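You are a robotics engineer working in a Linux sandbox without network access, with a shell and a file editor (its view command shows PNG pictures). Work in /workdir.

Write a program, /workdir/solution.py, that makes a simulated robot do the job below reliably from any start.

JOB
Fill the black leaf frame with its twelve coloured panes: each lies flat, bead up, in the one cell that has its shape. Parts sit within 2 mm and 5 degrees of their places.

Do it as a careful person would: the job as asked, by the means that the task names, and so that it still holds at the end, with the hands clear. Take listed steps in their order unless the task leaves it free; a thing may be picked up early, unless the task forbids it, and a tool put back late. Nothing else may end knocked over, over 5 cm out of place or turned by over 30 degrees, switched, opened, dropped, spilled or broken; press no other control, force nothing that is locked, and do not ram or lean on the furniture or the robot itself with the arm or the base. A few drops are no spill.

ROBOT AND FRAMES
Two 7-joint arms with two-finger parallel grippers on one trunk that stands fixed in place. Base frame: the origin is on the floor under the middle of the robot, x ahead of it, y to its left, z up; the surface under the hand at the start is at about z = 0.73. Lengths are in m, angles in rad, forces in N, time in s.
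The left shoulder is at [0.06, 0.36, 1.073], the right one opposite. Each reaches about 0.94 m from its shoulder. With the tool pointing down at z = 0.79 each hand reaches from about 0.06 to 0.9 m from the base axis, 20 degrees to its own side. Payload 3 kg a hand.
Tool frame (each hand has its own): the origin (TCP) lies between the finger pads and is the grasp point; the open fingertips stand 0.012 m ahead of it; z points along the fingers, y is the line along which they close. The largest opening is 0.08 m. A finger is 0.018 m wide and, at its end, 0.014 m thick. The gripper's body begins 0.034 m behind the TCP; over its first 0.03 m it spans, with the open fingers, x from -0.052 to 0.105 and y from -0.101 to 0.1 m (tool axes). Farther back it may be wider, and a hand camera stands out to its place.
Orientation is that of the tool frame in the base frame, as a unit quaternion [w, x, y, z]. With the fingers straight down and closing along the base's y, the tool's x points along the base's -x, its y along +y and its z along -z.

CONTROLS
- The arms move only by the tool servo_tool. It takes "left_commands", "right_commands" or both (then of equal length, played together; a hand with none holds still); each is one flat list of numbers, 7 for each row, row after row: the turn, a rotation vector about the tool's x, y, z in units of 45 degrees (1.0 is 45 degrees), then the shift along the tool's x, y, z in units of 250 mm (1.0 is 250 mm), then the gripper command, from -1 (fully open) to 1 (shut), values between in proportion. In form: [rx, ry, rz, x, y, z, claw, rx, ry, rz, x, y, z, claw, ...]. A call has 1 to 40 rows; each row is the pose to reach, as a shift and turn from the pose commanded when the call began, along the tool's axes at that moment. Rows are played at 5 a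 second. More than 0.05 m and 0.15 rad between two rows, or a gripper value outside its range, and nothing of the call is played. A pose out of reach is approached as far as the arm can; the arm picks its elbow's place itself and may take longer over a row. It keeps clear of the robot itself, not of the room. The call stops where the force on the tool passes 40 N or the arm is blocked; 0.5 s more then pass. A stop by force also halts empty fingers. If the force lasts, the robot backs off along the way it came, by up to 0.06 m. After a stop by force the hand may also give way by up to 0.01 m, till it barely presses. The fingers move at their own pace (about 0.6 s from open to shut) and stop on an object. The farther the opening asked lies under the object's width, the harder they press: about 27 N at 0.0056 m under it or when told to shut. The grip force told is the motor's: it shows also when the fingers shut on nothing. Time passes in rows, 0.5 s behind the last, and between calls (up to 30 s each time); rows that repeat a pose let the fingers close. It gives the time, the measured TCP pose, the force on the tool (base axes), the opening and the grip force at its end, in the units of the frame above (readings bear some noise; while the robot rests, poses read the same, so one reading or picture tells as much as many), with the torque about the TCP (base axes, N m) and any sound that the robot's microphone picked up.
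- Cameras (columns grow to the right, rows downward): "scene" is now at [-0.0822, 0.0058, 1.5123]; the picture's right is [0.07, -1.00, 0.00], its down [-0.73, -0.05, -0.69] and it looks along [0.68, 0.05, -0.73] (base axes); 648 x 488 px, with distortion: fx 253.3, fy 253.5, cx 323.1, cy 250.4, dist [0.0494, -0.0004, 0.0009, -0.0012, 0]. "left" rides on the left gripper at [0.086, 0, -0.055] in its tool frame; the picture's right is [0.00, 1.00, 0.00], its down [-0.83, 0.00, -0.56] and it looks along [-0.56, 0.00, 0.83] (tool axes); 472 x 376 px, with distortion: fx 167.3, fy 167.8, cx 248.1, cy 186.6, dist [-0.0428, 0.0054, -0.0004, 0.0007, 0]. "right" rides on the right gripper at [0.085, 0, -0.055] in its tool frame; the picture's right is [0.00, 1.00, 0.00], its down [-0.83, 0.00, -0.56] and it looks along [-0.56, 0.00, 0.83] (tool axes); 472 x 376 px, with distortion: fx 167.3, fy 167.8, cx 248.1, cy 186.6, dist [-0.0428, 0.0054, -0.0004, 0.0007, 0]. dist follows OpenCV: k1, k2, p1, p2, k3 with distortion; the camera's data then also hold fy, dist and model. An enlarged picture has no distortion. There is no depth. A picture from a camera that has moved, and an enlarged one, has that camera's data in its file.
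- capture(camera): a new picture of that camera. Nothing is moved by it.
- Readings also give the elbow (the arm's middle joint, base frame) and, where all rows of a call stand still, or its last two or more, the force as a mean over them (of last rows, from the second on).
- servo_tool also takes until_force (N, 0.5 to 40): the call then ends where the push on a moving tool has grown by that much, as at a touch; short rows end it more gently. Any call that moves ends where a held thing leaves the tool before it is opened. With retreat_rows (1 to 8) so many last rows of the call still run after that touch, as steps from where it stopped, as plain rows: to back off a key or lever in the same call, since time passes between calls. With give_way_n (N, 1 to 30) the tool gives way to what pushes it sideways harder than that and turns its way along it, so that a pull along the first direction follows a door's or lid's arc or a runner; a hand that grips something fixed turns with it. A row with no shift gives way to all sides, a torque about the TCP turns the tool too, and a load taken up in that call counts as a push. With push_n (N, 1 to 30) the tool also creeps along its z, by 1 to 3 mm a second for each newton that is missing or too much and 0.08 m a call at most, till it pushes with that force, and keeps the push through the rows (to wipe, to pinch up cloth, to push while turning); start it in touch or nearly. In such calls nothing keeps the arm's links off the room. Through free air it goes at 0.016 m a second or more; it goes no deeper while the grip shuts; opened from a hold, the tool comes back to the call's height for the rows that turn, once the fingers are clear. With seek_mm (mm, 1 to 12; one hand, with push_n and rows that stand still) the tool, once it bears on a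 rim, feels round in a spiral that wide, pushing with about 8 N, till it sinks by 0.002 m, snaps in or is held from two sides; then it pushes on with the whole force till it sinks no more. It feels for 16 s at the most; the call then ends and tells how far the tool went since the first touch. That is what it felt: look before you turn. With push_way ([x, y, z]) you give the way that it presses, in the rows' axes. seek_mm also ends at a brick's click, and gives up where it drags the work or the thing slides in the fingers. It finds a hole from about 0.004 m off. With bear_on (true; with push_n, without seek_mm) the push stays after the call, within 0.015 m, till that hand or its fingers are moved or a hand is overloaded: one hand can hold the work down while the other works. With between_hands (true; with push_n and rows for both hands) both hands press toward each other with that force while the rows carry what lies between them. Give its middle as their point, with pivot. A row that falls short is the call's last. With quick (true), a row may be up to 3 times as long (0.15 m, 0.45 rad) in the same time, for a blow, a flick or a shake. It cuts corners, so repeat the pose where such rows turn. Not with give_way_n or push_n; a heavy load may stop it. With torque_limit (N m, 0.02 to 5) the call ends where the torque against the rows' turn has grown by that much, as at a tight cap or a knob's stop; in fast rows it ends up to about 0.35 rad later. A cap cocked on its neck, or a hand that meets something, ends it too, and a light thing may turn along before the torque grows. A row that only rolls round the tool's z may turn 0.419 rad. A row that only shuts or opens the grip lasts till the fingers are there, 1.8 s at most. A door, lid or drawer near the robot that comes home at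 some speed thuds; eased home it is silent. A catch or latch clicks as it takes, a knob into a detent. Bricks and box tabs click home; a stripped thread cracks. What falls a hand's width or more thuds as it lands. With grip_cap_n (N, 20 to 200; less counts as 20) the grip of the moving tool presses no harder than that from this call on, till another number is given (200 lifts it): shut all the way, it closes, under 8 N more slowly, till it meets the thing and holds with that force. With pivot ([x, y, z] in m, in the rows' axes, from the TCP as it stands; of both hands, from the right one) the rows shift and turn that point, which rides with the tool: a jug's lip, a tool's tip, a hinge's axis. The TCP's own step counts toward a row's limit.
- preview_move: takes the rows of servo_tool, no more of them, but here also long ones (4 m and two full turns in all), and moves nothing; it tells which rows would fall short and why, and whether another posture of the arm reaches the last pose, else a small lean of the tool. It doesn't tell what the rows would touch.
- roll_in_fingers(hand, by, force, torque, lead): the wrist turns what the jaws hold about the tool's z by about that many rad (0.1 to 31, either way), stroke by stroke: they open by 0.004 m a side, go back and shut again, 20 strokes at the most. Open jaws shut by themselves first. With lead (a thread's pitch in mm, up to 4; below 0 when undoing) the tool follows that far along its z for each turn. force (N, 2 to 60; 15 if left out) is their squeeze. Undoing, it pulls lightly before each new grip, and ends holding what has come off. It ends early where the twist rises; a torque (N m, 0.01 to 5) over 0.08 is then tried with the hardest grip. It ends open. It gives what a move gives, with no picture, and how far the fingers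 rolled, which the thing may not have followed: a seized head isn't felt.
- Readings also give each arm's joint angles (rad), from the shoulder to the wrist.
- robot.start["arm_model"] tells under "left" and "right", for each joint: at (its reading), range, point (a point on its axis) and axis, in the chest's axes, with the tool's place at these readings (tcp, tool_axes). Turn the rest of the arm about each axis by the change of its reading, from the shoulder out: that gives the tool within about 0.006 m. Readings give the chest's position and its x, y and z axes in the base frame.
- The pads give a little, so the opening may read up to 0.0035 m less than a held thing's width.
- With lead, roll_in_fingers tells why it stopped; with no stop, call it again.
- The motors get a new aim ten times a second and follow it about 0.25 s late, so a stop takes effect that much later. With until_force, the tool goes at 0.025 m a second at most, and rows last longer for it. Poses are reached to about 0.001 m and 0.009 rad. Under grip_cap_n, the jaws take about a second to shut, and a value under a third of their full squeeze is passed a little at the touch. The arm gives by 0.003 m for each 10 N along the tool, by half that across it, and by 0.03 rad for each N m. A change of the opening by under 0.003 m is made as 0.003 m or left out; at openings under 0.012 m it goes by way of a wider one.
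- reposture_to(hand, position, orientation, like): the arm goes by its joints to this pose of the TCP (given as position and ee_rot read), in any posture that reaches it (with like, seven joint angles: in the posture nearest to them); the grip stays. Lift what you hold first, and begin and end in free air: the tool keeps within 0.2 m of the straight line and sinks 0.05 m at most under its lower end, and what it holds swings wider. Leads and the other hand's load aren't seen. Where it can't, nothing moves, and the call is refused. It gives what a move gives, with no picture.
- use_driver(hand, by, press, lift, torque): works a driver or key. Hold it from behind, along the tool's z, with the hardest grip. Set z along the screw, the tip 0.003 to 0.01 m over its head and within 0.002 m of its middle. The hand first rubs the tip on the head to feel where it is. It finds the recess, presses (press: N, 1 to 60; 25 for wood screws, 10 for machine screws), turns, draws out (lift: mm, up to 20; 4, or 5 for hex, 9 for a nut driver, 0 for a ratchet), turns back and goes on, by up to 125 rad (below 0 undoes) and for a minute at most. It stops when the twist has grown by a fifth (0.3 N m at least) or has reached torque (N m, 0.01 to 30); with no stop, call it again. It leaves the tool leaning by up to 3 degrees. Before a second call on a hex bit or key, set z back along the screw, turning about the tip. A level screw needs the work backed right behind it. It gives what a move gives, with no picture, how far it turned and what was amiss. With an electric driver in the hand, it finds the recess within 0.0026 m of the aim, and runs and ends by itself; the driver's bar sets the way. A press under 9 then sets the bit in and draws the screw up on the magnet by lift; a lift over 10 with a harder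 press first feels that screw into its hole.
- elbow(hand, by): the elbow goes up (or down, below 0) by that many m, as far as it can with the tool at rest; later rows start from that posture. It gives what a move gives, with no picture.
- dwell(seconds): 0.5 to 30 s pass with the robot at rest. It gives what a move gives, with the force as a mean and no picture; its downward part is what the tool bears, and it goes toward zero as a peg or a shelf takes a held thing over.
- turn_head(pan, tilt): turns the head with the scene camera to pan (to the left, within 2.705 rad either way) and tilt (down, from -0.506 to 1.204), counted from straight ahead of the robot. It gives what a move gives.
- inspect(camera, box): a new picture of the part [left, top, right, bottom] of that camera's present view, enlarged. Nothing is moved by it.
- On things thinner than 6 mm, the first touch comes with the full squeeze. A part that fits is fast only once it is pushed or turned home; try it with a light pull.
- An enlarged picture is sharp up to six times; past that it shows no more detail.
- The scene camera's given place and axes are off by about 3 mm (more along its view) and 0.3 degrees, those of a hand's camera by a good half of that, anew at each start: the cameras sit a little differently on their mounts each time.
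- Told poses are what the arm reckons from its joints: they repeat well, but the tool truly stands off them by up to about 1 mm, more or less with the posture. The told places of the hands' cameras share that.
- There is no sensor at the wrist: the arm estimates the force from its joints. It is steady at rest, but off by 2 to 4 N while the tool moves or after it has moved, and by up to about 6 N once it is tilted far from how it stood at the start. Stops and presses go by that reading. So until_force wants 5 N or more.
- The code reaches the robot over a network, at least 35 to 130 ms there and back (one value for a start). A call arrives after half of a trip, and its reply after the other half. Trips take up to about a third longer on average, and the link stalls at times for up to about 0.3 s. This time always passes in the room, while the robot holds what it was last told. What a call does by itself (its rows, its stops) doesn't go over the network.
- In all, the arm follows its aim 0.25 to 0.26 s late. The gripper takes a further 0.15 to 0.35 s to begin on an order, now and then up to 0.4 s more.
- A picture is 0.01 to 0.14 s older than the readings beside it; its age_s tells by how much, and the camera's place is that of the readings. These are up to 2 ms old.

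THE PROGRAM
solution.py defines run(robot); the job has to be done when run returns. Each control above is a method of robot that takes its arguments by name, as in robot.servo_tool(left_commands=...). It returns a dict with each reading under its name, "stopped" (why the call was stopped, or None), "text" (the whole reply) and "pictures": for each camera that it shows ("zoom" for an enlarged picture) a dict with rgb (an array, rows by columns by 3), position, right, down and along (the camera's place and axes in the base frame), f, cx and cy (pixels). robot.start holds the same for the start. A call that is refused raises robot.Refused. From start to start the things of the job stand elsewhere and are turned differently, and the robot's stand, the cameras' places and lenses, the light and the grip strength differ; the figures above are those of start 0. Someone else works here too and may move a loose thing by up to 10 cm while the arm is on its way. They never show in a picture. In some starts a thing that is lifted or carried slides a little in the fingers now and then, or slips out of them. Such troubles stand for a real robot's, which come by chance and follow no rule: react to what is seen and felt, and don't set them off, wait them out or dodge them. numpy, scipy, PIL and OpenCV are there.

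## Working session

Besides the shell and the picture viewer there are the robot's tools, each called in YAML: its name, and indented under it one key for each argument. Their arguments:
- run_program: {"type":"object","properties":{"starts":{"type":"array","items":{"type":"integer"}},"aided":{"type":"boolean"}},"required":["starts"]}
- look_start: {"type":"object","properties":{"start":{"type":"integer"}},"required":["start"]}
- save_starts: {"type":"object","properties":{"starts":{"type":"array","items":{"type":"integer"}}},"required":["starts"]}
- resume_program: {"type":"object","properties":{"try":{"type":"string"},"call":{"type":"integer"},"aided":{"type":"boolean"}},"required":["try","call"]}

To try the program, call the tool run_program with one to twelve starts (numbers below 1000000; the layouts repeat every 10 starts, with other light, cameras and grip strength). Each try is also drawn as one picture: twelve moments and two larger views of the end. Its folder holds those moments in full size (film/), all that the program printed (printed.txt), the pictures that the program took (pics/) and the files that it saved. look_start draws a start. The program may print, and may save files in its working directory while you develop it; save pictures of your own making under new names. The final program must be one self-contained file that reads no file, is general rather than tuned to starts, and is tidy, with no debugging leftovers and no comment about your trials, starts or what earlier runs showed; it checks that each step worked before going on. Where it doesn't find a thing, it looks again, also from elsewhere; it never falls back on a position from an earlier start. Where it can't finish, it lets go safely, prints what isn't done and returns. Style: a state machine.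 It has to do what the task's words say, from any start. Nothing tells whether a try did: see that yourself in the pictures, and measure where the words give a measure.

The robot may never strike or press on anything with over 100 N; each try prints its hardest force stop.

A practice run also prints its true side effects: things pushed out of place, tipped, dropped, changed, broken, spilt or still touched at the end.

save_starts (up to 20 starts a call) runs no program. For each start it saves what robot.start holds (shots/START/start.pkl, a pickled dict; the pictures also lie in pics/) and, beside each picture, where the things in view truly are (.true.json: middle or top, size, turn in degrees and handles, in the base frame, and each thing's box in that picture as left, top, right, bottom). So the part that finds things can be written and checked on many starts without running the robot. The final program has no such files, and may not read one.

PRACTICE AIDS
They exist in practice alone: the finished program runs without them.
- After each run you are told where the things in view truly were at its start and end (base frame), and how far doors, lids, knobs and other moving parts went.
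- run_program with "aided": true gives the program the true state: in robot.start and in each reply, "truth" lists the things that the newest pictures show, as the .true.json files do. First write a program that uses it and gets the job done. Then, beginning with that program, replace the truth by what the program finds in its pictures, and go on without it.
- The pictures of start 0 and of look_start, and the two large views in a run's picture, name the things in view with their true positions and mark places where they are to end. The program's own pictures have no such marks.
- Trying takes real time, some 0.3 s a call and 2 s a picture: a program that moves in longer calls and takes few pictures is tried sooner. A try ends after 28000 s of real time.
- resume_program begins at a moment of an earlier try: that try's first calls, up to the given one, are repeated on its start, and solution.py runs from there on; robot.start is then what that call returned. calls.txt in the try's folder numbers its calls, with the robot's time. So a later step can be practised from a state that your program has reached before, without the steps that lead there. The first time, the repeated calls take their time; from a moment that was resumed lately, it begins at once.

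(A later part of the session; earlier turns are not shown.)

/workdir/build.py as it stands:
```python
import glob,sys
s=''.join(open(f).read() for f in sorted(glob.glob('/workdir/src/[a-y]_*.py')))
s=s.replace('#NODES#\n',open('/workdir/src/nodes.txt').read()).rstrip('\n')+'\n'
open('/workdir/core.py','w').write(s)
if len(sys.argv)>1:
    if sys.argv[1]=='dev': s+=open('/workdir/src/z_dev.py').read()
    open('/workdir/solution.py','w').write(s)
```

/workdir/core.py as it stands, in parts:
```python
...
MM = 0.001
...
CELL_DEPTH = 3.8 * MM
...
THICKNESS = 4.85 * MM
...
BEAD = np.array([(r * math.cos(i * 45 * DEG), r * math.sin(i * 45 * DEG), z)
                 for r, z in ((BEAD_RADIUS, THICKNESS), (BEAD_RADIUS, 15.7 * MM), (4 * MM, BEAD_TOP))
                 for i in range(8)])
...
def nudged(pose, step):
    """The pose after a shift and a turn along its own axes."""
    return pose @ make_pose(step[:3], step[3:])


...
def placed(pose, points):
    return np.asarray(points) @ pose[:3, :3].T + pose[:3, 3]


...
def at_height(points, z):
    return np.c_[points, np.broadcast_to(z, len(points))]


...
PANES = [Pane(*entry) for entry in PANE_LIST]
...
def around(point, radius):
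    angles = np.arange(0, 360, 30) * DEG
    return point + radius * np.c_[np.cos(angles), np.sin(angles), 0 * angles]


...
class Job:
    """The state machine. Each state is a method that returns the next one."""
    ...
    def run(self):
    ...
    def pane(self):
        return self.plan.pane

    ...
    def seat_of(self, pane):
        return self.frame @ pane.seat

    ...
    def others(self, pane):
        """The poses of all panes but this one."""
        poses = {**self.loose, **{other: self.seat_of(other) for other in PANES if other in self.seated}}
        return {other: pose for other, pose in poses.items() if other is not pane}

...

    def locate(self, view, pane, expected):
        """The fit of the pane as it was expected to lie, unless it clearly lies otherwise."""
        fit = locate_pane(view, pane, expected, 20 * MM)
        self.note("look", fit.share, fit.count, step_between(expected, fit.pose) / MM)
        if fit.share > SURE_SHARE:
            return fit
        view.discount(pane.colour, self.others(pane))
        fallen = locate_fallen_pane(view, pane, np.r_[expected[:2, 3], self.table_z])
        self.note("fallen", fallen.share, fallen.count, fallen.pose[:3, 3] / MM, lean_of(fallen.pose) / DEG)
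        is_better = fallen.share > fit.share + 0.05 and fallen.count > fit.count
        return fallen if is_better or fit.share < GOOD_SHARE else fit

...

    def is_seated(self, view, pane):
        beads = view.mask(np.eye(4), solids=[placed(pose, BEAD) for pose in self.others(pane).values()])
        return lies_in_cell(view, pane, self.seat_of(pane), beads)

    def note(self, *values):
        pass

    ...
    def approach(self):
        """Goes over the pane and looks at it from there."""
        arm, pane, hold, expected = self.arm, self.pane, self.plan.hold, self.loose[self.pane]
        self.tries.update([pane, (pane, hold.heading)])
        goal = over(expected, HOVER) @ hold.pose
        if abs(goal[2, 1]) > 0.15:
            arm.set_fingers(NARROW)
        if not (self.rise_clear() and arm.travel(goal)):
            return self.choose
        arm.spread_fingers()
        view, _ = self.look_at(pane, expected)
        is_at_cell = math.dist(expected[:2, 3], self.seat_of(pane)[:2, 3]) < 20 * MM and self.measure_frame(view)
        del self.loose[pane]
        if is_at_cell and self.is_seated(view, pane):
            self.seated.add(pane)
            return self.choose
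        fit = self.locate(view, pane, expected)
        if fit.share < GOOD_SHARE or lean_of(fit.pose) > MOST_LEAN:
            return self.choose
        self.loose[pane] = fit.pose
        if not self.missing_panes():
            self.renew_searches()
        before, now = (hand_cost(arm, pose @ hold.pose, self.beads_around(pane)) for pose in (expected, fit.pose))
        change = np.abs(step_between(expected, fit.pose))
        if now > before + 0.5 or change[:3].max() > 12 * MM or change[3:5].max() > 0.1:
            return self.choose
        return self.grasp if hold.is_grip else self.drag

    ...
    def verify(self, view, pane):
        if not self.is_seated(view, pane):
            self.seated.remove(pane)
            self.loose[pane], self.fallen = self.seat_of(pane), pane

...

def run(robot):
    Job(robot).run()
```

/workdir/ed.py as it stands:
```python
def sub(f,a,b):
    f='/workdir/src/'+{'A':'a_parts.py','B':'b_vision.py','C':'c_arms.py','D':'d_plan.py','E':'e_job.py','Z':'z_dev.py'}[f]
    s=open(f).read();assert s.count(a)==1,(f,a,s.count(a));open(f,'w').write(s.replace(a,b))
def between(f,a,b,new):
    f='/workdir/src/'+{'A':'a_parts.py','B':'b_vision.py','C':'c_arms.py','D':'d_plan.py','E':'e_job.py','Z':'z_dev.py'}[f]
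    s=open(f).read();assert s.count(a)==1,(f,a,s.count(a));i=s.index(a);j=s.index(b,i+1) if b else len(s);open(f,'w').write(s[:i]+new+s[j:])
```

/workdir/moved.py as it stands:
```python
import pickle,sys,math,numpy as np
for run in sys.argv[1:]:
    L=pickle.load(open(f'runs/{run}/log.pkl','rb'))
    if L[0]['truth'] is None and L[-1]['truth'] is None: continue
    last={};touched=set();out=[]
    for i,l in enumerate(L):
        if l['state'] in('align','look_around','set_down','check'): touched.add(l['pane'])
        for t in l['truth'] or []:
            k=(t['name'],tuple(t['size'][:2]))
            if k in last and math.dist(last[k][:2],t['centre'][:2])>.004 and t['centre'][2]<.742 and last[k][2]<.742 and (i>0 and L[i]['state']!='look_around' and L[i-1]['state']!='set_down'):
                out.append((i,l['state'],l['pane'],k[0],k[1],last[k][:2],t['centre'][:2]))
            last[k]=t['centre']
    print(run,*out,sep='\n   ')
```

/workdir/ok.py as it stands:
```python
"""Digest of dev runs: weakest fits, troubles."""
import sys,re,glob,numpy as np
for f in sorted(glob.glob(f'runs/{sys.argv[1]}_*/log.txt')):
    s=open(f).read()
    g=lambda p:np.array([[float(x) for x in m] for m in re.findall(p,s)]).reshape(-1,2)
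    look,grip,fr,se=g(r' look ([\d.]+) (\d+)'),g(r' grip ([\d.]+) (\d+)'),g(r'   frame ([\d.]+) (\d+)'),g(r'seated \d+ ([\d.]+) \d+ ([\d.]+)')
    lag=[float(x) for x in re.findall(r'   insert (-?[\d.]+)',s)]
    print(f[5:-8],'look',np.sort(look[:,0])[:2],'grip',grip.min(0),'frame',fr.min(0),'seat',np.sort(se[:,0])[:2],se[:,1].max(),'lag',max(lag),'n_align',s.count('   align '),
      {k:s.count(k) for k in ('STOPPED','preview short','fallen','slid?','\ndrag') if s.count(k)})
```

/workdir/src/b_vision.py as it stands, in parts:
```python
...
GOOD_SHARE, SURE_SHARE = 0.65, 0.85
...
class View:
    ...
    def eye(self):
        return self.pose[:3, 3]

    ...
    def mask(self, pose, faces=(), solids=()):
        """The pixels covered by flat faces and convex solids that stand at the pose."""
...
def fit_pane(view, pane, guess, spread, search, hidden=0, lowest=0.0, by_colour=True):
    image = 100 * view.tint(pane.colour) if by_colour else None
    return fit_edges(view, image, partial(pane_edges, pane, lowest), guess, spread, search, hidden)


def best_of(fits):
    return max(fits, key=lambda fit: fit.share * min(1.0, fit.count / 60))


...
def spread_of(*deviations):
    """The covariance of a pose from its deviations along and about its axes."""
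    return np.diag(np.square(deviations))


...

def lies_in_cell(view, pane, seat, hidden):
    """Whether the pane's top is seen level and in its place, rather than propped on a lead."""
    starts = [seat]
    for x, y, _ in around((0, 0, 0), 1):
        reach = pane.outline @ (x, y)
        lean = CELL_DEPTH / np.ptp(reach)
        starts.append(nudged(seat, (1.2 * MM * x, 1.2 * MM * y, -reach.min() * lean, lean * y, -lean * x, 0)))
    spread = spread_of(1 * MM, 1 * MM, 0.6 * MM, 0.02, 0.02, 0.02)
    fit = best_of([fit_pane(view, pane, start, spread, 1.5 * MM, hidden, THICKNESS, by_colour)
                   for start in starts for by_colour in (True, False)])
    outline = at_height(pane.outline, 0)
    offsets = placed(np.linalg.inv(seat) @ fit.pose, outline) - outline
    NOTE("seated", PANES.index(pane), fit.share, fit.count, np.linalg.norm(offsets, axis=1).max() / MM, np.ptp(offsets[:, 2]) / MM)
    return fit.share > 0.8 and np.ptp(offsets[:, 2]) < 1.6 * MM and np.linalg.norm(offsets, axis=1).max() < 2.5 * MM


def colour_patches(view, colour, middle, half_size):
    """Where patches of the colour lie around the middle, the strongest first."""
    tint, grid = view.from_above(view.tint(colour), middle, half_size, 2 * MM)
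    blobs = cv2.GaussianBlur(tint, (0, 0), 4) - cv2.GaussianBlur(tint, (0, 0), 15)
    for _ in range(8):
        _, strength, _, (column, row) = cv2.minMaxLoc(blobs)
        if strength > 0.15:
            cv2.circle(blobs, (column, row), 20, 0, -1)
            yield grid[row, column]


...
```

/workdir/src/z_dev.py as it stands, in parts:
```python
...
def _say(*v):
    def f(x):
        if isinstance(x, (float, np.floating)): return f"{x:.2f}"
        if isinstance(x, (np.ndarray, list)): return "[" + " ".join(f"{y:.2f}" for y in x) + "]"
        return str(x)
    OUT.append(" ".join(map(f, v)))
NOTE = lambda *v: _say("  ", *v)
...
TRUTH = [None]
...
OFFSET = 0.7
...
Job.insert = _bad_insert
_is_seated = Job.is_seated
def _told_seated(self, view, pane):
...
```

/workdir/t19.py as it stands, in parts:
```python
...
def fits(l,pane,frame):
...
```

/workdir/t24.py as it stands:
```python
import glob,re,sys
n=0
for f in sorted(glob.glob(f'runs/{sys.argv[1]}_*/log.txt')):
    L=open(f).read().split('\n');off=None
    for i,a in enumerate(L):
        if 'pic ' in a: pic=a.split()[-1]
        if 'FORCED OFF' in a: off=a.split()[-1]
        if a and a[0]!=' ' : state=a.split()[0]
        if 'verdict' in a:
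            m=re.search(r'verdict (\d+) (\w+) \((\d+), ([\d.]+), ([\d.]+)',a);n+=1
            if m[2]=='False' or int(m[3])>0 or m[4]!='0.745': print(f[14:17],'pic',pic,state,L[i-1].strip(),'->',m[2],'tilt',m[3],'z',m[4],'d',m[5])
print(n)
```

run_program:
  starts: [130,131,136,137]
  aided: true

```text
start 130: the program ran to its end; ended at 718 s after 463 calls; force stops 0; side effects: none; picture: runs/017_start130/film.png
truly, at the start (base frame, m): leaf pane middle [0.533, -0.236, 0.739], turned -11.0 degrees; leaf pane middle [0.715, 0.188, 0.739], turned -173.0 degrees; leaf pane middle [0.701, -0.254, 0.739], turned 141.0 degrees; leaf pane middle [0.872, 0.282, 0.739], turned 135.0 degrees; leaf pane middle [0.841, -0.162, 0.739], turned -102.0 degrees; leaf pane middle [0.682, 0.254, 0.739], turned 85.0 degrees; leaf pane middle [0.695, -0.175, 0.739], turned 38.0 degrees; leaf pane middle [0.845, 0.191, 0.739], turned 32.0 degrees; leaf pane middle [0.528, 0.147, 0.739], turned 112.0 degrees; leaf pane middle [0.484, -0.074, 0.739], turned -82.0 degrees; leaf pane middle [0.599, 0.175, 0.739], turned 68.0 degrees; leaf pane middle [0.795, -0.256, 0.74], turned 71.0 degrees; leaf frame middle [0.71, 0.009, 0.736], turned -90.0 degrees; large silicone mat middle [0.71, 0.01, 0.731], turned -90.0 degrees; letter s block middle [0.675, 0.385, 0.742], turned -65.0 degrees; letter n block middle [0.61, 0.445, 0.742], turned -165.0 degrees
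truly, at the end (base frame, m): leaf pane middle [0.655, -0.04, 0.745], turned -90.0 degrees; leaf pane middle [0.681, -0.048, 0.745], turned -90.0 degrees; leaf pane middle [0.722, -0.048, 0.745], turned -90.0 degrees; leaf pane middle [0.734, -0.039, 0.745], turned -90.0 degrees; leaf pane middle [0.761, -0.007, 0.745], turned -90.0 degrees; leaf pane middle [0.764, 0.029, 0.745], turned -90.0 degrees; leaf pane middle [0.729, 0.059, 0.745], turned -91.0 degrees; leaf pane middle [0.717, 0.067, 0.745], turned -89.0 degrees; leaf pane middle [0.679, 0.062, 0.745], turned -90.0 degrees; leaf pane middle [0.652, 0.058, 0.745], turned -90.0 degrees; leaf pane middle [0.68, 0.01, 0.745], turned -90.0 degrees; leaf pane middle [0.623, 0.004, 0.745], turned -90.0 degrees; brass lock middle [0.6, 0.535, 0.741], turned -75.0 degrees; letter n block middle [0.61, 0.445, 0.742], turned -165.0 degrees; iron chase middle [0.69, 0.61, 0.742], turned -90.0 degrees; letter s block middle [0.675, 0.385, 0.742], turned -65.0 degrees
open [] {'survey': 2, 'approach': 28, 'insert': 18, 'check': 17, 'look_around': 2, 'recover': 1, 'set_down': 1, 'review': 2}

start 131: the program ran to its end; ended at 684 s after 439 calls; force stops 0; side effects: none; picture: runs/017_start131/film.png
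truly, at the start (base frame, m): leaf pane middle [0.491, -0.153, 0.739], turned 5.0 degrees; leaf pane middle [0.667, 0.217, 0.739], turned -163.0 degrees; leaf pane middle [0.702, -0.253, 0.739], turned 144.0 degrees; leaf pane middle [0.91, 0.139, 0.739], turned 147.0 degrees; leaf pane middle [0.821, -0.159, 0.739], turned -87.0 degrees; leaf pane middle [0.698, 0.28, 0.739], turned 96.0 degrees; leaf pane middle [0.69, -0.174, 0.739], turned 39.0 degrees; leaf pane middle [0.822, 0.199, 0.739], turned 43.0 degrees; leaf pane middle [0.568, 0.255, 0.739], turned 103.0 degrees; leaf pane middle [0.586, -0.174, 0.739], turned -96.0 degrees; leaf pane middle [0.556, 0.172, 0.739], turned 73.0 degrees; leaf pane middle [0.855, -0.244, 0.74], turned 73.0 degrees; letter s block middle [0.675, 0.385, 0.742], turned -65.0 degrees; letter n block middle [0.61, 0.445, 0.742], turned -165.0 degrees; leaf frame middle [0.71, 0.009, 0.736], turned -90.0 degrees; large silicone mat middle [0.71, 0.01, 0.731], turned -90.0 degrees
truly, at the end (base frame, m): leaf pane middle [0.654, -0.04, 0.745], turned -90.0 degrees; leaf pane middle [0.681, -0.049, 0.745], turned -90.0 degrees; leaf pane middle [0.723, -0.049, 0.745], turned -90.0 degrees; leaf pane middle [0.734, -0.039, 0.745], turned -90.0 degrees; leaf pane middle [0.761, -0.007, 0.745], turned -90.0 degrees; leaf pane middle [0.763, 0.029, 0.745], turned -90.0 degrees; leaf pane middle [0.729, 0.059, 0.745], turned -90.0 degrees; leaf pane middle [0.717, 0.067, 0.745], turned -90.0 degrees; leaf pane middle [0.68, 0.062, 0.745], turned -90.0 degrees; leaf pane middle [0.652, 0.057, 0.745], turned -90.0 degrees; leaf pane middle [0.681, 0.01, 0.745], turned -90.0 degrees; leaf pane middle [0.624, 0.003, 0.745], turned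 -90.0 degrees; brass lock middle [0.6, 0.535, 0.741], turned -75.0 degrees; letter n block middle [0.61, 0.445, 0.742], turned -165.0 degrees; iron chase middle [0.69, 0.61, 0.742], turned -90.0 degrees; letter s block middle [0.675, 0.385, 0.742], turned -65.0 degrees
open [] {'survey': 1, 'approach': 24, 'insert': 17, 'check': 16, 'put_back': 1, 'set_down': 3, 'look_around': 1, 'review': 1}

start 136: the program ran to its end; ended at 654 s after 408 calls; force stops 0; side effects: none; picture: runs/017_start136/film.png
truly, at the start (base frame, m): leaf pane middle [0.588, -0.239, 0.739], turned 0.0 degrees; leaf pane middle [0.659, 0.23, 0.739], turned -145.0 degrees; leaf pane middle [0.702, -0.253, 0.739], turned 144.0 degrees; leaf pane middle [0.808, 0.285, 0.739], turned 151.0 degrees; leaf pane middle [0.85, -0.161, 0.739], turned -94.0 degrees; leaf pane middle [0.692, 0.309, 0.739], turned 91.0 degrees; leaf pane middle [0.709, -0.174, 0.739], turned 37.0 degrees; leaf pane middle [0.863, 0.191, 0.739], turned 30.0 degrees; leaf pane middle [0.544, 0.24, 0.739], turned 109.0 degrees; leaf pane middle [0.537, -0.122, 0.739], turned -87.0 degrees; leaf pane middle [0.473, 0.069, 0.739], turned 104.0 degrees; leaf pane middle [0.884, -0.235, 0.74], turned 108.0 degrees; letter s block middle [0.675, 0.385, 0.742], turned -65.0 degrees; leaf frame middle [0.71, 0.009, 0.736], turned -90.0 degrees; large silicone mat middle [0.71, 0.01, 0.731], turned -90.0 degrees; letter n block middle [0.61, 0.445, 0.742], turned -165.0 degrees
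truly, at the end (base frame, m): leaf pane middle [0.654, -0.04, 0.745], turned -90.0 degrees; leaf pane middle [0.681, -0.048, 0.745], turned -91.0 degrees; leaf pane middle [0.723, -0.049, 0.745], turned -90.0 degrees; leaf pane middle [0.734, -0.039, 0.745], turned -89.0 degrees; leaf pane middle [0.761, -0.008, 0.745], turned -90.0 degrees; leaf pane middle [0.764, 0.029, 0.745], turned -90.0 degrees; leaf pane middle [0.729, 0.059, 0.745], turned -89.0 degrees; leaf pane middle [0.717, 0.067, 0.745], turned -90.0 degrees; leaf pane middle [0.679, 0.062, 0.745], turned -90.0 degrees; leaf pane middle [0.652, 0.057, 0.745], turned -90.0 degrees; leaf pane middle [0.681, 0.01, 0.745], turned -90.0 degrees; leaf pane middle [0.623, 0.004, 0.745], turned -90.0 degrees; brass lock middle [0.6, 0.535, 0.741], turned -75.0 degrees; letter n block middle [0.61, 0.445, 0.742], turned -165.0 degrees; iron chase middle [0.69, 0.61, 0.742], turned -90.0 degrees; letter s block middle [0.675, 0.385, 0.742], turned -65.0 degrees
open [] {'survey': 1, 'approach': 20, 'insert': 17, 'check': 15, 'look_around': 1, 'set_down': 3, 'review': 1}

start 137: the program ran to its end; ended at 662 s after 430 calls; force stops 0; side effects: none; picture: runs/017_start137/film.png
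truly, at the start (base frame, m): leaf pane middle [0.558, -0.264, 0.739], turned -3.0 degrees; leaf pane middle [0.701, 0.185, 0.739], turned -160.0 degrees; leaf pane middle [0.727, -0.258, 0.739], turned 144.0 degrees; leaf pane middle [0.876, 0.303, 0.739], turned 108.0 degrees; leaf pane middle [0.829, -0.157, 0.739], turned -98.0 degrees; leaf pane middle [0.696, 0.29, 0.739], turned 79.0 degrees; leaf pane middle [0.687, -0.174, 0.739], turned 39.0 degrees; leaf pane middle [0.822, 0.196, 0.739], turned 31.0 degrees; leaf pane middle [0.522, 0.19, 0.739], turned 123.0 degrees; leaf pane middle [0.505, -0.089, 0.739], turned -123.0 degrees; leaf pane middle [0.502, 0.087, 0.739], turned 49.0 degrees; leaf pane middle [0.922, -0.219, 0.74], turned 102.0 degrees; letter s block middle [0.675, 0.385, 0.742], turned -65.0 degrees; letter n block middle [0.61, 0.445, 0.742], turned -165.0 degrees; leaf frame middle [0.71, 0.009, 0.736], turned -90.0 degrees; letter a block middle [0.75, 0.43, 0.742], turned 80.0 degrees
truly, at the end (base frame, m): leaf pane middle [0.654, -0.04, 0.745], turned -89.0 degrees; leaf pane middle [0.681, -0.048, 0.745], turned -90.0 degrees; leaf pane middle [0.723, -0.049, 0.745], turned -90.0 degrees; leaf pane middle [0.734, -0.038, 0.745], turned -90.0 degrees; leaf pane middle [0.761, -0.007, 0.745], turned -90.0 degrees; leaf pane middle [0.763, 0.029, 0.745], turned -90.0 degrees; leaf pane middle [0.73, 0.06, 0.745], turned -89.0 degrees; leaf pane middle [0.717, 0.067, 0.745], turned -90.0 degrees; leaf pane middle [0.679, 0.062, 0.745], turned -90.0 degrees; leaf pane middle [0.652, 0.059, 0.745], turned -90.0 degrees; leaf pane middle [0.681, 0.01, 0.745], turned -89.0 degrees; leaf pane middle [0.624, 0.003, 0.745], turned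 -89.0 degrees; brass lock middle [0.6, 0.535, 0.741], turned -75.0 degrees; letter n block middle [0.61, 0.445, 0.742], turned -165.0 degrees; iron chase middle [0.69, 0.61, 0.742], turned -90.0 degrees; letter s block middle [0.675, 0.385, 0.742], turned -65.0 degrees
open [] {'survey': 1, 'approach': 21, 'insert': 22, 'check': 15, 'put_back': 1, 'set_down': 3, 'review': 1}
```

```bash
cd /workdir
python t24.py 017 | awk '{bad=($13>0||$15!="0.745"); if (bad && $11=="False") tn++; else print} END {print "true negatives", tn}' | cut -c1-110; python moved.py $(ls runs | grep ^017) | cut -c1-110;  grep -nE "STOPPED|patch|fallen|^review|^survey|^recover|^look_ar" runs/017_start130/log.txt | cut -c1-110
```

```text
130 pic 24 check seated 0 0.93 382 4.91 4.17 -> False tilt 7 z 0.747 d 3.7
130 pic 25 approach seated 0 0.96 397 4.90 4.32 -> False tilt 7 z 0.747 d 3.7
130 pic 26 approach seated 0 0.96 380 5.28 4.26 -> False tilt 7 z 0.747 d 3.9
130 pic 29 check seated 0 0.97 385 5.30 4.08 -> False tilt 4 z 0.747 d 0.9
130 pic 30 approach seated 0 0.94 386 5.31 3.98 -> False tilt 4 z 0.747 d 1.0
130 pic 48 check seated 6 0.97 435 5.04 3.85 -> False tilt 4 z 0.747 d 3.9
130 pic 49 approach seated 6 0.96 450 5.16 4.07 -> False tilt 4 z 0.747 d 4.1
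130 pic 51 approach seated 6 0.93 349 4.93 4.12 -> False tilt 4 z 0.747 d 3.8
130 pic 52 approach seated 6 0.97 428 4.91 3.67 -> False tilt 4 z 0.747 d 3.8
130 pic 83 check seated 7 0.98 411 5.48 5.05 -> False tilt 4 z 0.747 d 2.0
130 pic 85 approach seated 7 0.97 432 6.17 5.60 -> False tilt 4 z 0.747 d 1.6
130 pic 98 check seated 3 0.96 467 2.49 2.28 -> False tilt 2 z 0.746 d 1.4
130 pic 99 approach seated 3 0.98 474 2.25 1.81 -> False tilt 2 z 0.746 d 1.6
130 pic 101 approach seated 3 0.97 470 2.70 2.13 -> False tilt 2 z 0.746 d 1.4
130 pic 107 review seated 4 0.83 317 3.36 0.53 -> False tilt 0 z 0.745 d 1.8
130 pic 118 approach seated 4 0.49 254 2.38 2.30 -> False tilt 0 z 0.745 d 7.1
130 pic 122 approach seated 3 0.94 463 2.65 2.28 -> False tilt 2 z 0.746 d 2.0
130 pic 131 review seated 4 0.89 342 3.86 0.37 -> False tilt 0 z 0.745 d 2.2
130 pic 132 review seated 5 0.92 329 2.62 0.32 -> False tilt 0 z 0.745 d 2.8
131 pic 30 check seated 4 0.98 590 6.03 5.23 -> False tilt 3 z 0.747 d 2.0
131 pic 31 approach seated 4 0.96 584 5.61 5.21 -> False tilt 3 z 0.747 d 2.1
131 pic 36 check seated 4 0.97 592 5.56 5.30 -> False tilt 3 z 0.747 d 2.2
131 pic 37 approach seated 4 0.93 566 5.15 4.31 -> False tilt 3 z 0.747 d 2.3
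131 pic 43 check seated 4 0.96 539 5.24 4.13 -> False tilt 7 z 0.747 d 1.9
131 pic 45 approach seated 4 0.96 515 5.31 4.18 -> False tilt 7 z 0.747 d 2.0
131 pic 46 approach seated 4 0.97 591 5.27 4.23 -> False tilt 7 z 0.747 d 1.3
131 pic 68 check seated 7 0.69 290 5.02 5.08 -> False tilt 4 z 0.747 d 1.4
131 pic 69 approach seated 7 0.96 423 6.16 5.00 -> False tilt 4 z 0.747 d 1.1
131 pic 73 approach seated 7 0.97 416 6.13 5.05 -> False tilt 4 z 0.747 d 1.2
131 pic 114 review seated 5 0.90 326 2.51 0.24 -> False tilt 0 z 0.745 d 1.4
136 pic 32 check seated 8 0.90 256 5.64 4.44 -> False tilt 7 z 0.748 d 3.4
136 pic 33 approach seated 8 0.90 284 5.66 4.82 -> False tilt 7 z 0.748 d 3.3
136 pic 60 check seated 2 0.99 486 3.12 2.70 -> False tilt 3 z 0.746 d 0.4
136 pic 61 approach seated 2 0.99 415 2.98 2.75 -> False tilt 3 z 0.746 d 0.7
136 pic 74 check seated 4 0.97 592 5.85 5.30 -> False tilt 3 z 0.747 d 3.0
136 pic 75 approach seated 4 0.97 590 6.41 4.55 -> False tilt 3 z 0.747 d 3.1
136 pic 109 review seated 11 0.78 204 1.60 1.47 -> False tilt 0 z 0.745 d 1.0
137 pic 21 check seated 10 0.99 293 5.70 5.01 -> False tilt 6 z 0.747 d 2.7
137 pic 22 approach seated 10 0.96 293 5.57 4.92 -> False tilt 6 z 0.747 d 2.8
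137 pic 37 check seated 0 0.97 384 5.73 5.23 -> False tilt 6 z 0.748 d 1.7
137 pic 39 approach seated 0 0.97 413 6.09 5.61 -> False tilt 6 z 0.748 d 2.0
137 pic 70 check seated 1 0.97 311 4.47 3.94 -> False tilt 6 z 0.747 d 2.4
137 pic 71 approach seated 1 0.97 343 4.76 4.14 -> False tilt 6 z 0.747 d 2.0
137 pic 108 review seated 4 0.88 336 2.60 0.63 -> False tilt 0 z 0.745 d 1.1
137 pic 109 review seated 5 0.90 326 3.16 0.20 -> False tilt 0 z 0.745 d 1.0
152
true negatives 
017_start130
017_start131
   (88, 'approach', 11, 'leaf pane', (0.025, 0.056), [0.855, -0.244], [0.903, -0.186])
   (91, 'approach', 11, 'leaf pane', (0.025, 0.056), [0.903, -0.186], [0.855, -0.198])
   (100, 'approach', 3, 'leaf pane', (0.067, 0.064), [0.91, 0.139], [0.869, 0.151])
017_start136
   (17, 'approach', 10, 'leaf pane', (0.048, 0.048), [0.473, 0.069], [0.501, 0.155])
017_start137
   (92, 'approach', 11, 'leaf pane', (0.025, 0.056), [0.922, -0.219], [0.879, -0.229])
2:survey call 0 t 0 cpu 0.65
161:   fallen 0.80 325 [652.21 -32.50 737.92] 3.96
264:   fallen 0.64 301 [736.87 55.66 742.14] 4.09
266:look_around call 192 t 292.00 cpu 37.45
275:   fallen 0.74 279 [731.93 55.94 736.72] 4.54
283:   fallen 0.73 322 [732.13 55.79 736.62] 4.00
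355:   STOPPED call 258 stopped in row 3 (left hand): the held thing left the tool; the commanded pose is now 
356:recover call 258 t 399.70 cpu 51.01
358:look_around call 261 t 404.10 cpu 51.02
447:   fallen 0.84 377 [714.31 73.57 738.88] 4.35
518:   fallen 0.62 283 [719.53 -42.13 759.00] 22.98
528:   fallen 0.73 163 [739.59 -29.92 737.90] 47.10
530:review call 388 t 602.60 cpu 80.79
569:survey call 402 t 614.40 cpu 87.01
581:   fallen 0.73 191 [764.72 4.07 732.15] 27.80
599:   fallen 0.72 246 [731.29 -37.93 732.79] 36.56
620:review call 437 t 689.10 cpu 106.51
```

```bash
cd /workdir && cat > e6.py <<'EOF'
from ed import *
between('B','def lies_in_cell(','def colour_patches(','''def locate_pane_at_cell(view, pane, seat, hidden):
    """The best fit of the top of a pane that lies in its cell, or there with one side on a lead."""
    starts = [seat]
    for x, y, _ in around((0, 0, 0), 1):
        reach = pane.outline @ (x, y)
        lean = CELL_DEPTH / np.ptp(reach)
        starts.append(nudged(seat, (1.2 * MM * x, 1.2 * MM * y, -reach.min() * lean, lean * y, -lean * x, 0)))
    spread = spread_of(1 * MM, 1 * MM, 0.6 * MM, 0.02, 0.02, 0.02)
    return best_of([fit_pane(view, pane, start, spread, 1.5 * MM, hidden, THICKNESS, by_colour)
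                    for start in starts for by_colour in (True, False)])


def is_seated(pane, fit, seat):
    """Whether the fit shows the pane level and in its place."""
    outline = at_height(pane.outline, 0)
    offsets = placed(np.linalg.inv(seat) @ fit.pose, outline) - outline
    NOTE("seated", PANES.index(pane), fit.share, fit.count, np.linalg.norm(offsets, axis=1).max() / MM, np.ptp(offsets[:, 2]) / MM)
    return fit.share > 0.8 and np.ptp(offsets[:, 2]) < 1.6 * MM and np.linalg.norm(offsets, axis=1).max() < 2.5 * MM


''')
between('E','    def is_seated(self','    def note(self','')
sub('E','''    def locate(self, view, pane, expected):''','''    def locate_at_cell(self, view, pane):
        beads = view.mask(np.eye(4), solids=[placed(pose, BEAD) for pose in self.others(pane).values()])
        return locate_pane_at_cell(view, pane, self.seat_of(pane), beads)

    def locate(self, view, pane, expected):''')
sub('E','''        if is_at_cell and self.is_seated(view, pane):
            self.seated.add(pane)
            return self.choose
        fit = self.locate(view, pane, expected)
''','''        fit = self.locate_at_cell(view, pane) if is_at_cell else None
        if fit and is_seated(pane, fit, self.seat_of(pane)):
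            self.seated.add(pane)
            return self.choose
        if not fit or fit.share < SURE_SHARE:
            fit = self.locate(view, pane, expected)
''')
sub('E','''        if not self.is_seated(view, pane):
''','''        if not is_seated(pane, self.locate_at_cell(view, pane), self.seat_of(pane)):
''')
between('Z','_is_seated = Job.is_seated','def run(robot):','''_is_seated = is_seated
def is_seated(pane, fit, seat):
    r = _is_seated(pane, fit, seat)
    near = [t for t in TRUTH[0] or [] if t["name"] == "leaf pane"]
    lo, hi = placed(seat, at_height(pane.outline, 0)).min(0), placed(seat, at_height(pane.outline, 0)).max(0)
    t = min(near, key=lambda t: math.dist(t["centre"][:2], (lo + hi)[:2] / 2), default=None)
    _say("   verdict", PANES.index(pane), r, t and (t["tilt"], t["centre"][2], round(math.dist(t["centre"][:2], (lo + hi)[:2] / 2) / MM, 1)))
    return r
''')
EOF
python e6.py && python build.py dev && python -c "import solution"; sed -n '566,600p' runs/017_start130/log.txt | sed -E 's/ cpu [0-9.]+//' | cut -c1-120; grep -h -B12 "held thing left" runs/01[0-9]*/log.txt | grep -E "^(carry|align|insert|set_down|grasp)|held thing" | awk '/held thing/{print last, $3, $7} {last=$1}' | tr '\n' '|'
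```

```text
   seated 11 0.91 235 0.87 0.93
   verdict 11 True (0, 0.745, 2.0)
choose call 402 t 614.40 J [0.21 0.95 0.39 1.33 -0.40 0.94 0.69]
survey call 402 t 614.40
   pic 115
   pic 116
choose call 406 t 628.10
approach call 407 t 628.10 pane 4 right h 202 tilt 0 cost 0.37 
   pic 117
     narrow 0.79 216
   pic 118
     frame 0.79 216 [-2.59 -3.80 -0.02 -5.85 1.61 9.18] [0.10 0.09 0.13]
   seated 4 0.49 254 2.38 2.30
   verdict 4 False (0, 0.745, 7.1)
   look 0.68 389 [-6.62 -13.57 -3.70 -18.99 104.29 13.81]
   fallen 0.73 191 [764.72 4.07 732.15] 27.80
choose call 411 t 638.30 J [0.26 1.36 0.52 0.70 -0.56 1.18 -1.35]
approach call 412 t 638.30 pane 4 right h 22 tilt 0 cost 0.05 
   pic 119
     narrow 0.42 116
   pic 120
     frame 0.69 328 [2.57 4.65 -1.74 3.27 1.43 -8.54] [0.05 0.05 0.06]
   seated 4 0.97 592 0.97 0.67
   verdict 4 True (0, 0.745, 1.6)
choose call 417 t 653.30 J [0.37 1.18 0.15 0.98 -0.04 0.97 1.62]
approach call 418 t 653.30 pane 3 right h 292 tilt 0 cost 0.04 
   pic 121
     narrow 0.59 103
   pic 122
     frame 0.72 153 [0.67 -0.22 0.67 1.26 2.10 0.97] [0.06 0.21 0.09]
   seated 3 0.94 463 2.65 2.28
   verdict 3 False (2, 0.746, 2.0)
   look 0.71 347 [1.16 -7.67 4.98 -34.52 8.05 1.75]
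   fallen 0.72 246 [731.29 -37.93 732.79] 36.56
grasp call 423 t 664.60
carry 54 11|carry 135 6|carry 198 3|carry 46 3|carry 341 8|carry 73 12|carry 338 3|carry 156 6|carry 105 6|align 23 6|carry 198 16|carry 134 9|carry 258 3|
```

```bash
cd /workdir && wc -l src/*.py && cat src/z_dev.py
```

```text
  207 src/a_parts.py
  360 src/b_vision.py
  224 src/c_arms.py
  126 src/d_plan.py
  479 src/e_job.py
  110 src/z_dev.py
 1506 total


# ======== development only
import pickle, traceback, time
LOG = []
OUT = []
_job = None
def _say(*v):
    def f(x):
        if isinstance(x, (float, np.floating)): return f"{x:.2f}"
        if isinstance(x, (np.ndarray, list)): return "[" + " ".join(f"{y:.2f}" for y in x) + "]"
        return str(x)
    OUT.append(" ".join(map(f, v)))
NOTE = lambda *v: _say("  ", *v)
_init = View.__init__
def _view_init(self, picture, mount=np.eye(4)):
    _init(self, picture, mount)
    j = _job
    pic = {k: v for k, v in picture.items() if k != "rgb"}
    pic["png"] = cv2.imencode(".png", picture["rgb"])[1]
    ix = PANES.index
    self.index = len(LOG)
    LOG.append(dict(pic=pic, mount=mount, state=j.state, pane=ix(j.plan.pane) if j.plan else None, frame=j.frame, grip=j.grip,
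                    loose={ix(p): q for p, q in j.loose.items()}, seated=[ix(p) for p in j.seated],
                    arm=j.arm and j.arm.name, width=j.arm and j.arm.width, cit=j.arm and j.arm.camera_in_tool,
                    aim=j.arm and j.arm.aim, truth=TRUTH[0]))
    _say("   pic", self.index)
View.__init__ = _view_init
TRUTH = [None]
class _Robot:
    def __init__(s, r): s.r = r; s.start = r.start; s.Refused = r.Refused; s.n = 0; s.t = 0
    def __getattr__(s, k):
        def call(**kw):
            s.n += 1
            o = getattr(s.r, k)(**kw)
            s.t = o.get("time", s.t)
            if "truth" in o: TRUTH[0] = o["truth"]
            if o.get("stopped"): _say("   STOPPED call", s.n, o["stopped"])
            if k == "preview_move" and any("short" in q for q in o): _say("   preview short", o["text"][:200])
            return o
        return call
DROP = 0.0
def _dropping_carry(self):
    arm = self.arm
    if self.plan.stage is None and self.tries[self.pane] < 4 and RNG.random() < DROP:
        arm.rise_to(self.carrying_pose(arm.pose @ self.grip)[2, 3])
        rows = arm.route(arm.aim, self.carrying_pose(self.goal(self.plan)))
        if len(rows) > 25: arm.follow(rows[:-20]); rows = rows[-20:]
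        rows = rows + [rows[-1]]
        beads = np.array([q[:2, 3] for q in self.others(self.pane).values()])
        near = [i for i, q in enumerate(rows) if np.linalg.norm(beads - q[:2, 3], axis=1).min() < 0.03]
        k = max(0, int(RNG.choice(near)) - 1) if near else int(RNG.uniform(0.3, 1) * (len(rows) - 2))
        rows = rows[:k + 4]
        c = arm.commands(rows)
        for i in range(k, len(rows)): c[arm.name + "_commands"][7 * i + 6] = 0.55
        arm.claw = 0.55
        arm.reading = self.robot.servo_tool(**c)
        arm.aim = arm.pose if arm.reading["stopped"] else rows[-1]
        _say("   FORCED DROP", arm.pose[:3, 3] / MM)
        return self.recover
    return _carry(self)
_carry = Job.carry
_dropping_carry.__name__ = "carry"
Job.carry = _dropping_carry
OFFSET = 0.7
def _bad_insert(self):
    arm = self.arm
    if self.tries[self.pane] < 5 and RNG.random() < OFFSET:
        a, r = RNG.uniform(0, 6.28), RNG.uniform(1.3, 3.2) * MM
        goal = shifted(arm.aim, (r * math.cos(a), r * math.sin(a), 0))
        arm.follow([raised(goal, 8 * MM), raised(goal, 4 * MM), goal, goal])
        _say("   FORCED OFFSET", r / MM)
        if RNG.random() < 0.75:
            arm.follow([raised(goal, -(LINE_UP_HEIGHT - 3 * MM))] * 3)
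            self.let_go(); del self.loose[self.pane]; self.seated.add(self.pane)
            return self.check
    return _insert(self)
_insert = Job.insert
_bad_insert.__name__ = "insert"
Job.insert = _bad_insert
_is_seated = is_seated
def is_seated(pane, fit, seat):
    r = _is_seated(pane, fit, seat)
    near = [t for t in TRUTH[0] or [] if t["name"] == "leaf pane"]
    lo, hi = placed(seat, at_height(pane.outline, 0)).min(0), placed(seat, at_height(pane.outline, 0)).max(0)
    t = min(near, key=lambda t: math.dist(t["centre"][:2], (lo + hi)[:2] / 2), default=None)
    _say("   verdict", PANES.index(pane), r, t and (t["tilt"], t["centre"][2], round(math.dist(t["centre"][:2], (lo + hi)[:2] / 2) / MM, 1)))
    return r
def run(robot):
    global _job, RNG
    RNG = np.random.default_rng(int(robot.start["pictures"]["scene"]["rgb"].sum()))
    r = _Robot(robot)
    j = _job = Job(r)
    j.note = lambda *v: _say("  ", *v)
    state = j.choose
    count = Counter()
    try:
        while state:
            j.state = getattr(state, "func", state).__name__; count[j.state] += 1
            p = j.plan
            _say(j.state, "call", r.n, "t", r.t, "cpu", time.process_time(), *(["J", np.array(j.arm.reading[j.arm.name + "_joint angles"])] if j.arm and j.state in ("choose", "carry", "set_down") else []), *(("pane", PANES.index(p.pane), p.arm.name, "h", round(p.hold.heading / DEG), "tilt", round(p.hold.tilt / DEG), "cost", p.cost, "" if p.stage is None else p.stage[:2, 3]) if p and j.state == "approach" else ()))
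            state = state()
        if FINAL_SURVEY:
            j.state = "survey"; j.is_frame_known = False; j.survey()
    except Exception:
        OUT.append(traceback.format_exc()); print(traceback.format_exc()[-600:])
    open("log.txt", "w").write("\n".join(OUT) + "\n")
    pickle.dump(LOG, open("log.pkl", "wb"))
    print("open", [PANES.index(p) for p in j.open_panes()], {k: v for k, v in count.items() if k in ("survey", "approach", "look_around", "sweep", "recover", "insert", "check", "put_back", "set_down", "review")})
FINAL_SURVEY = True
```

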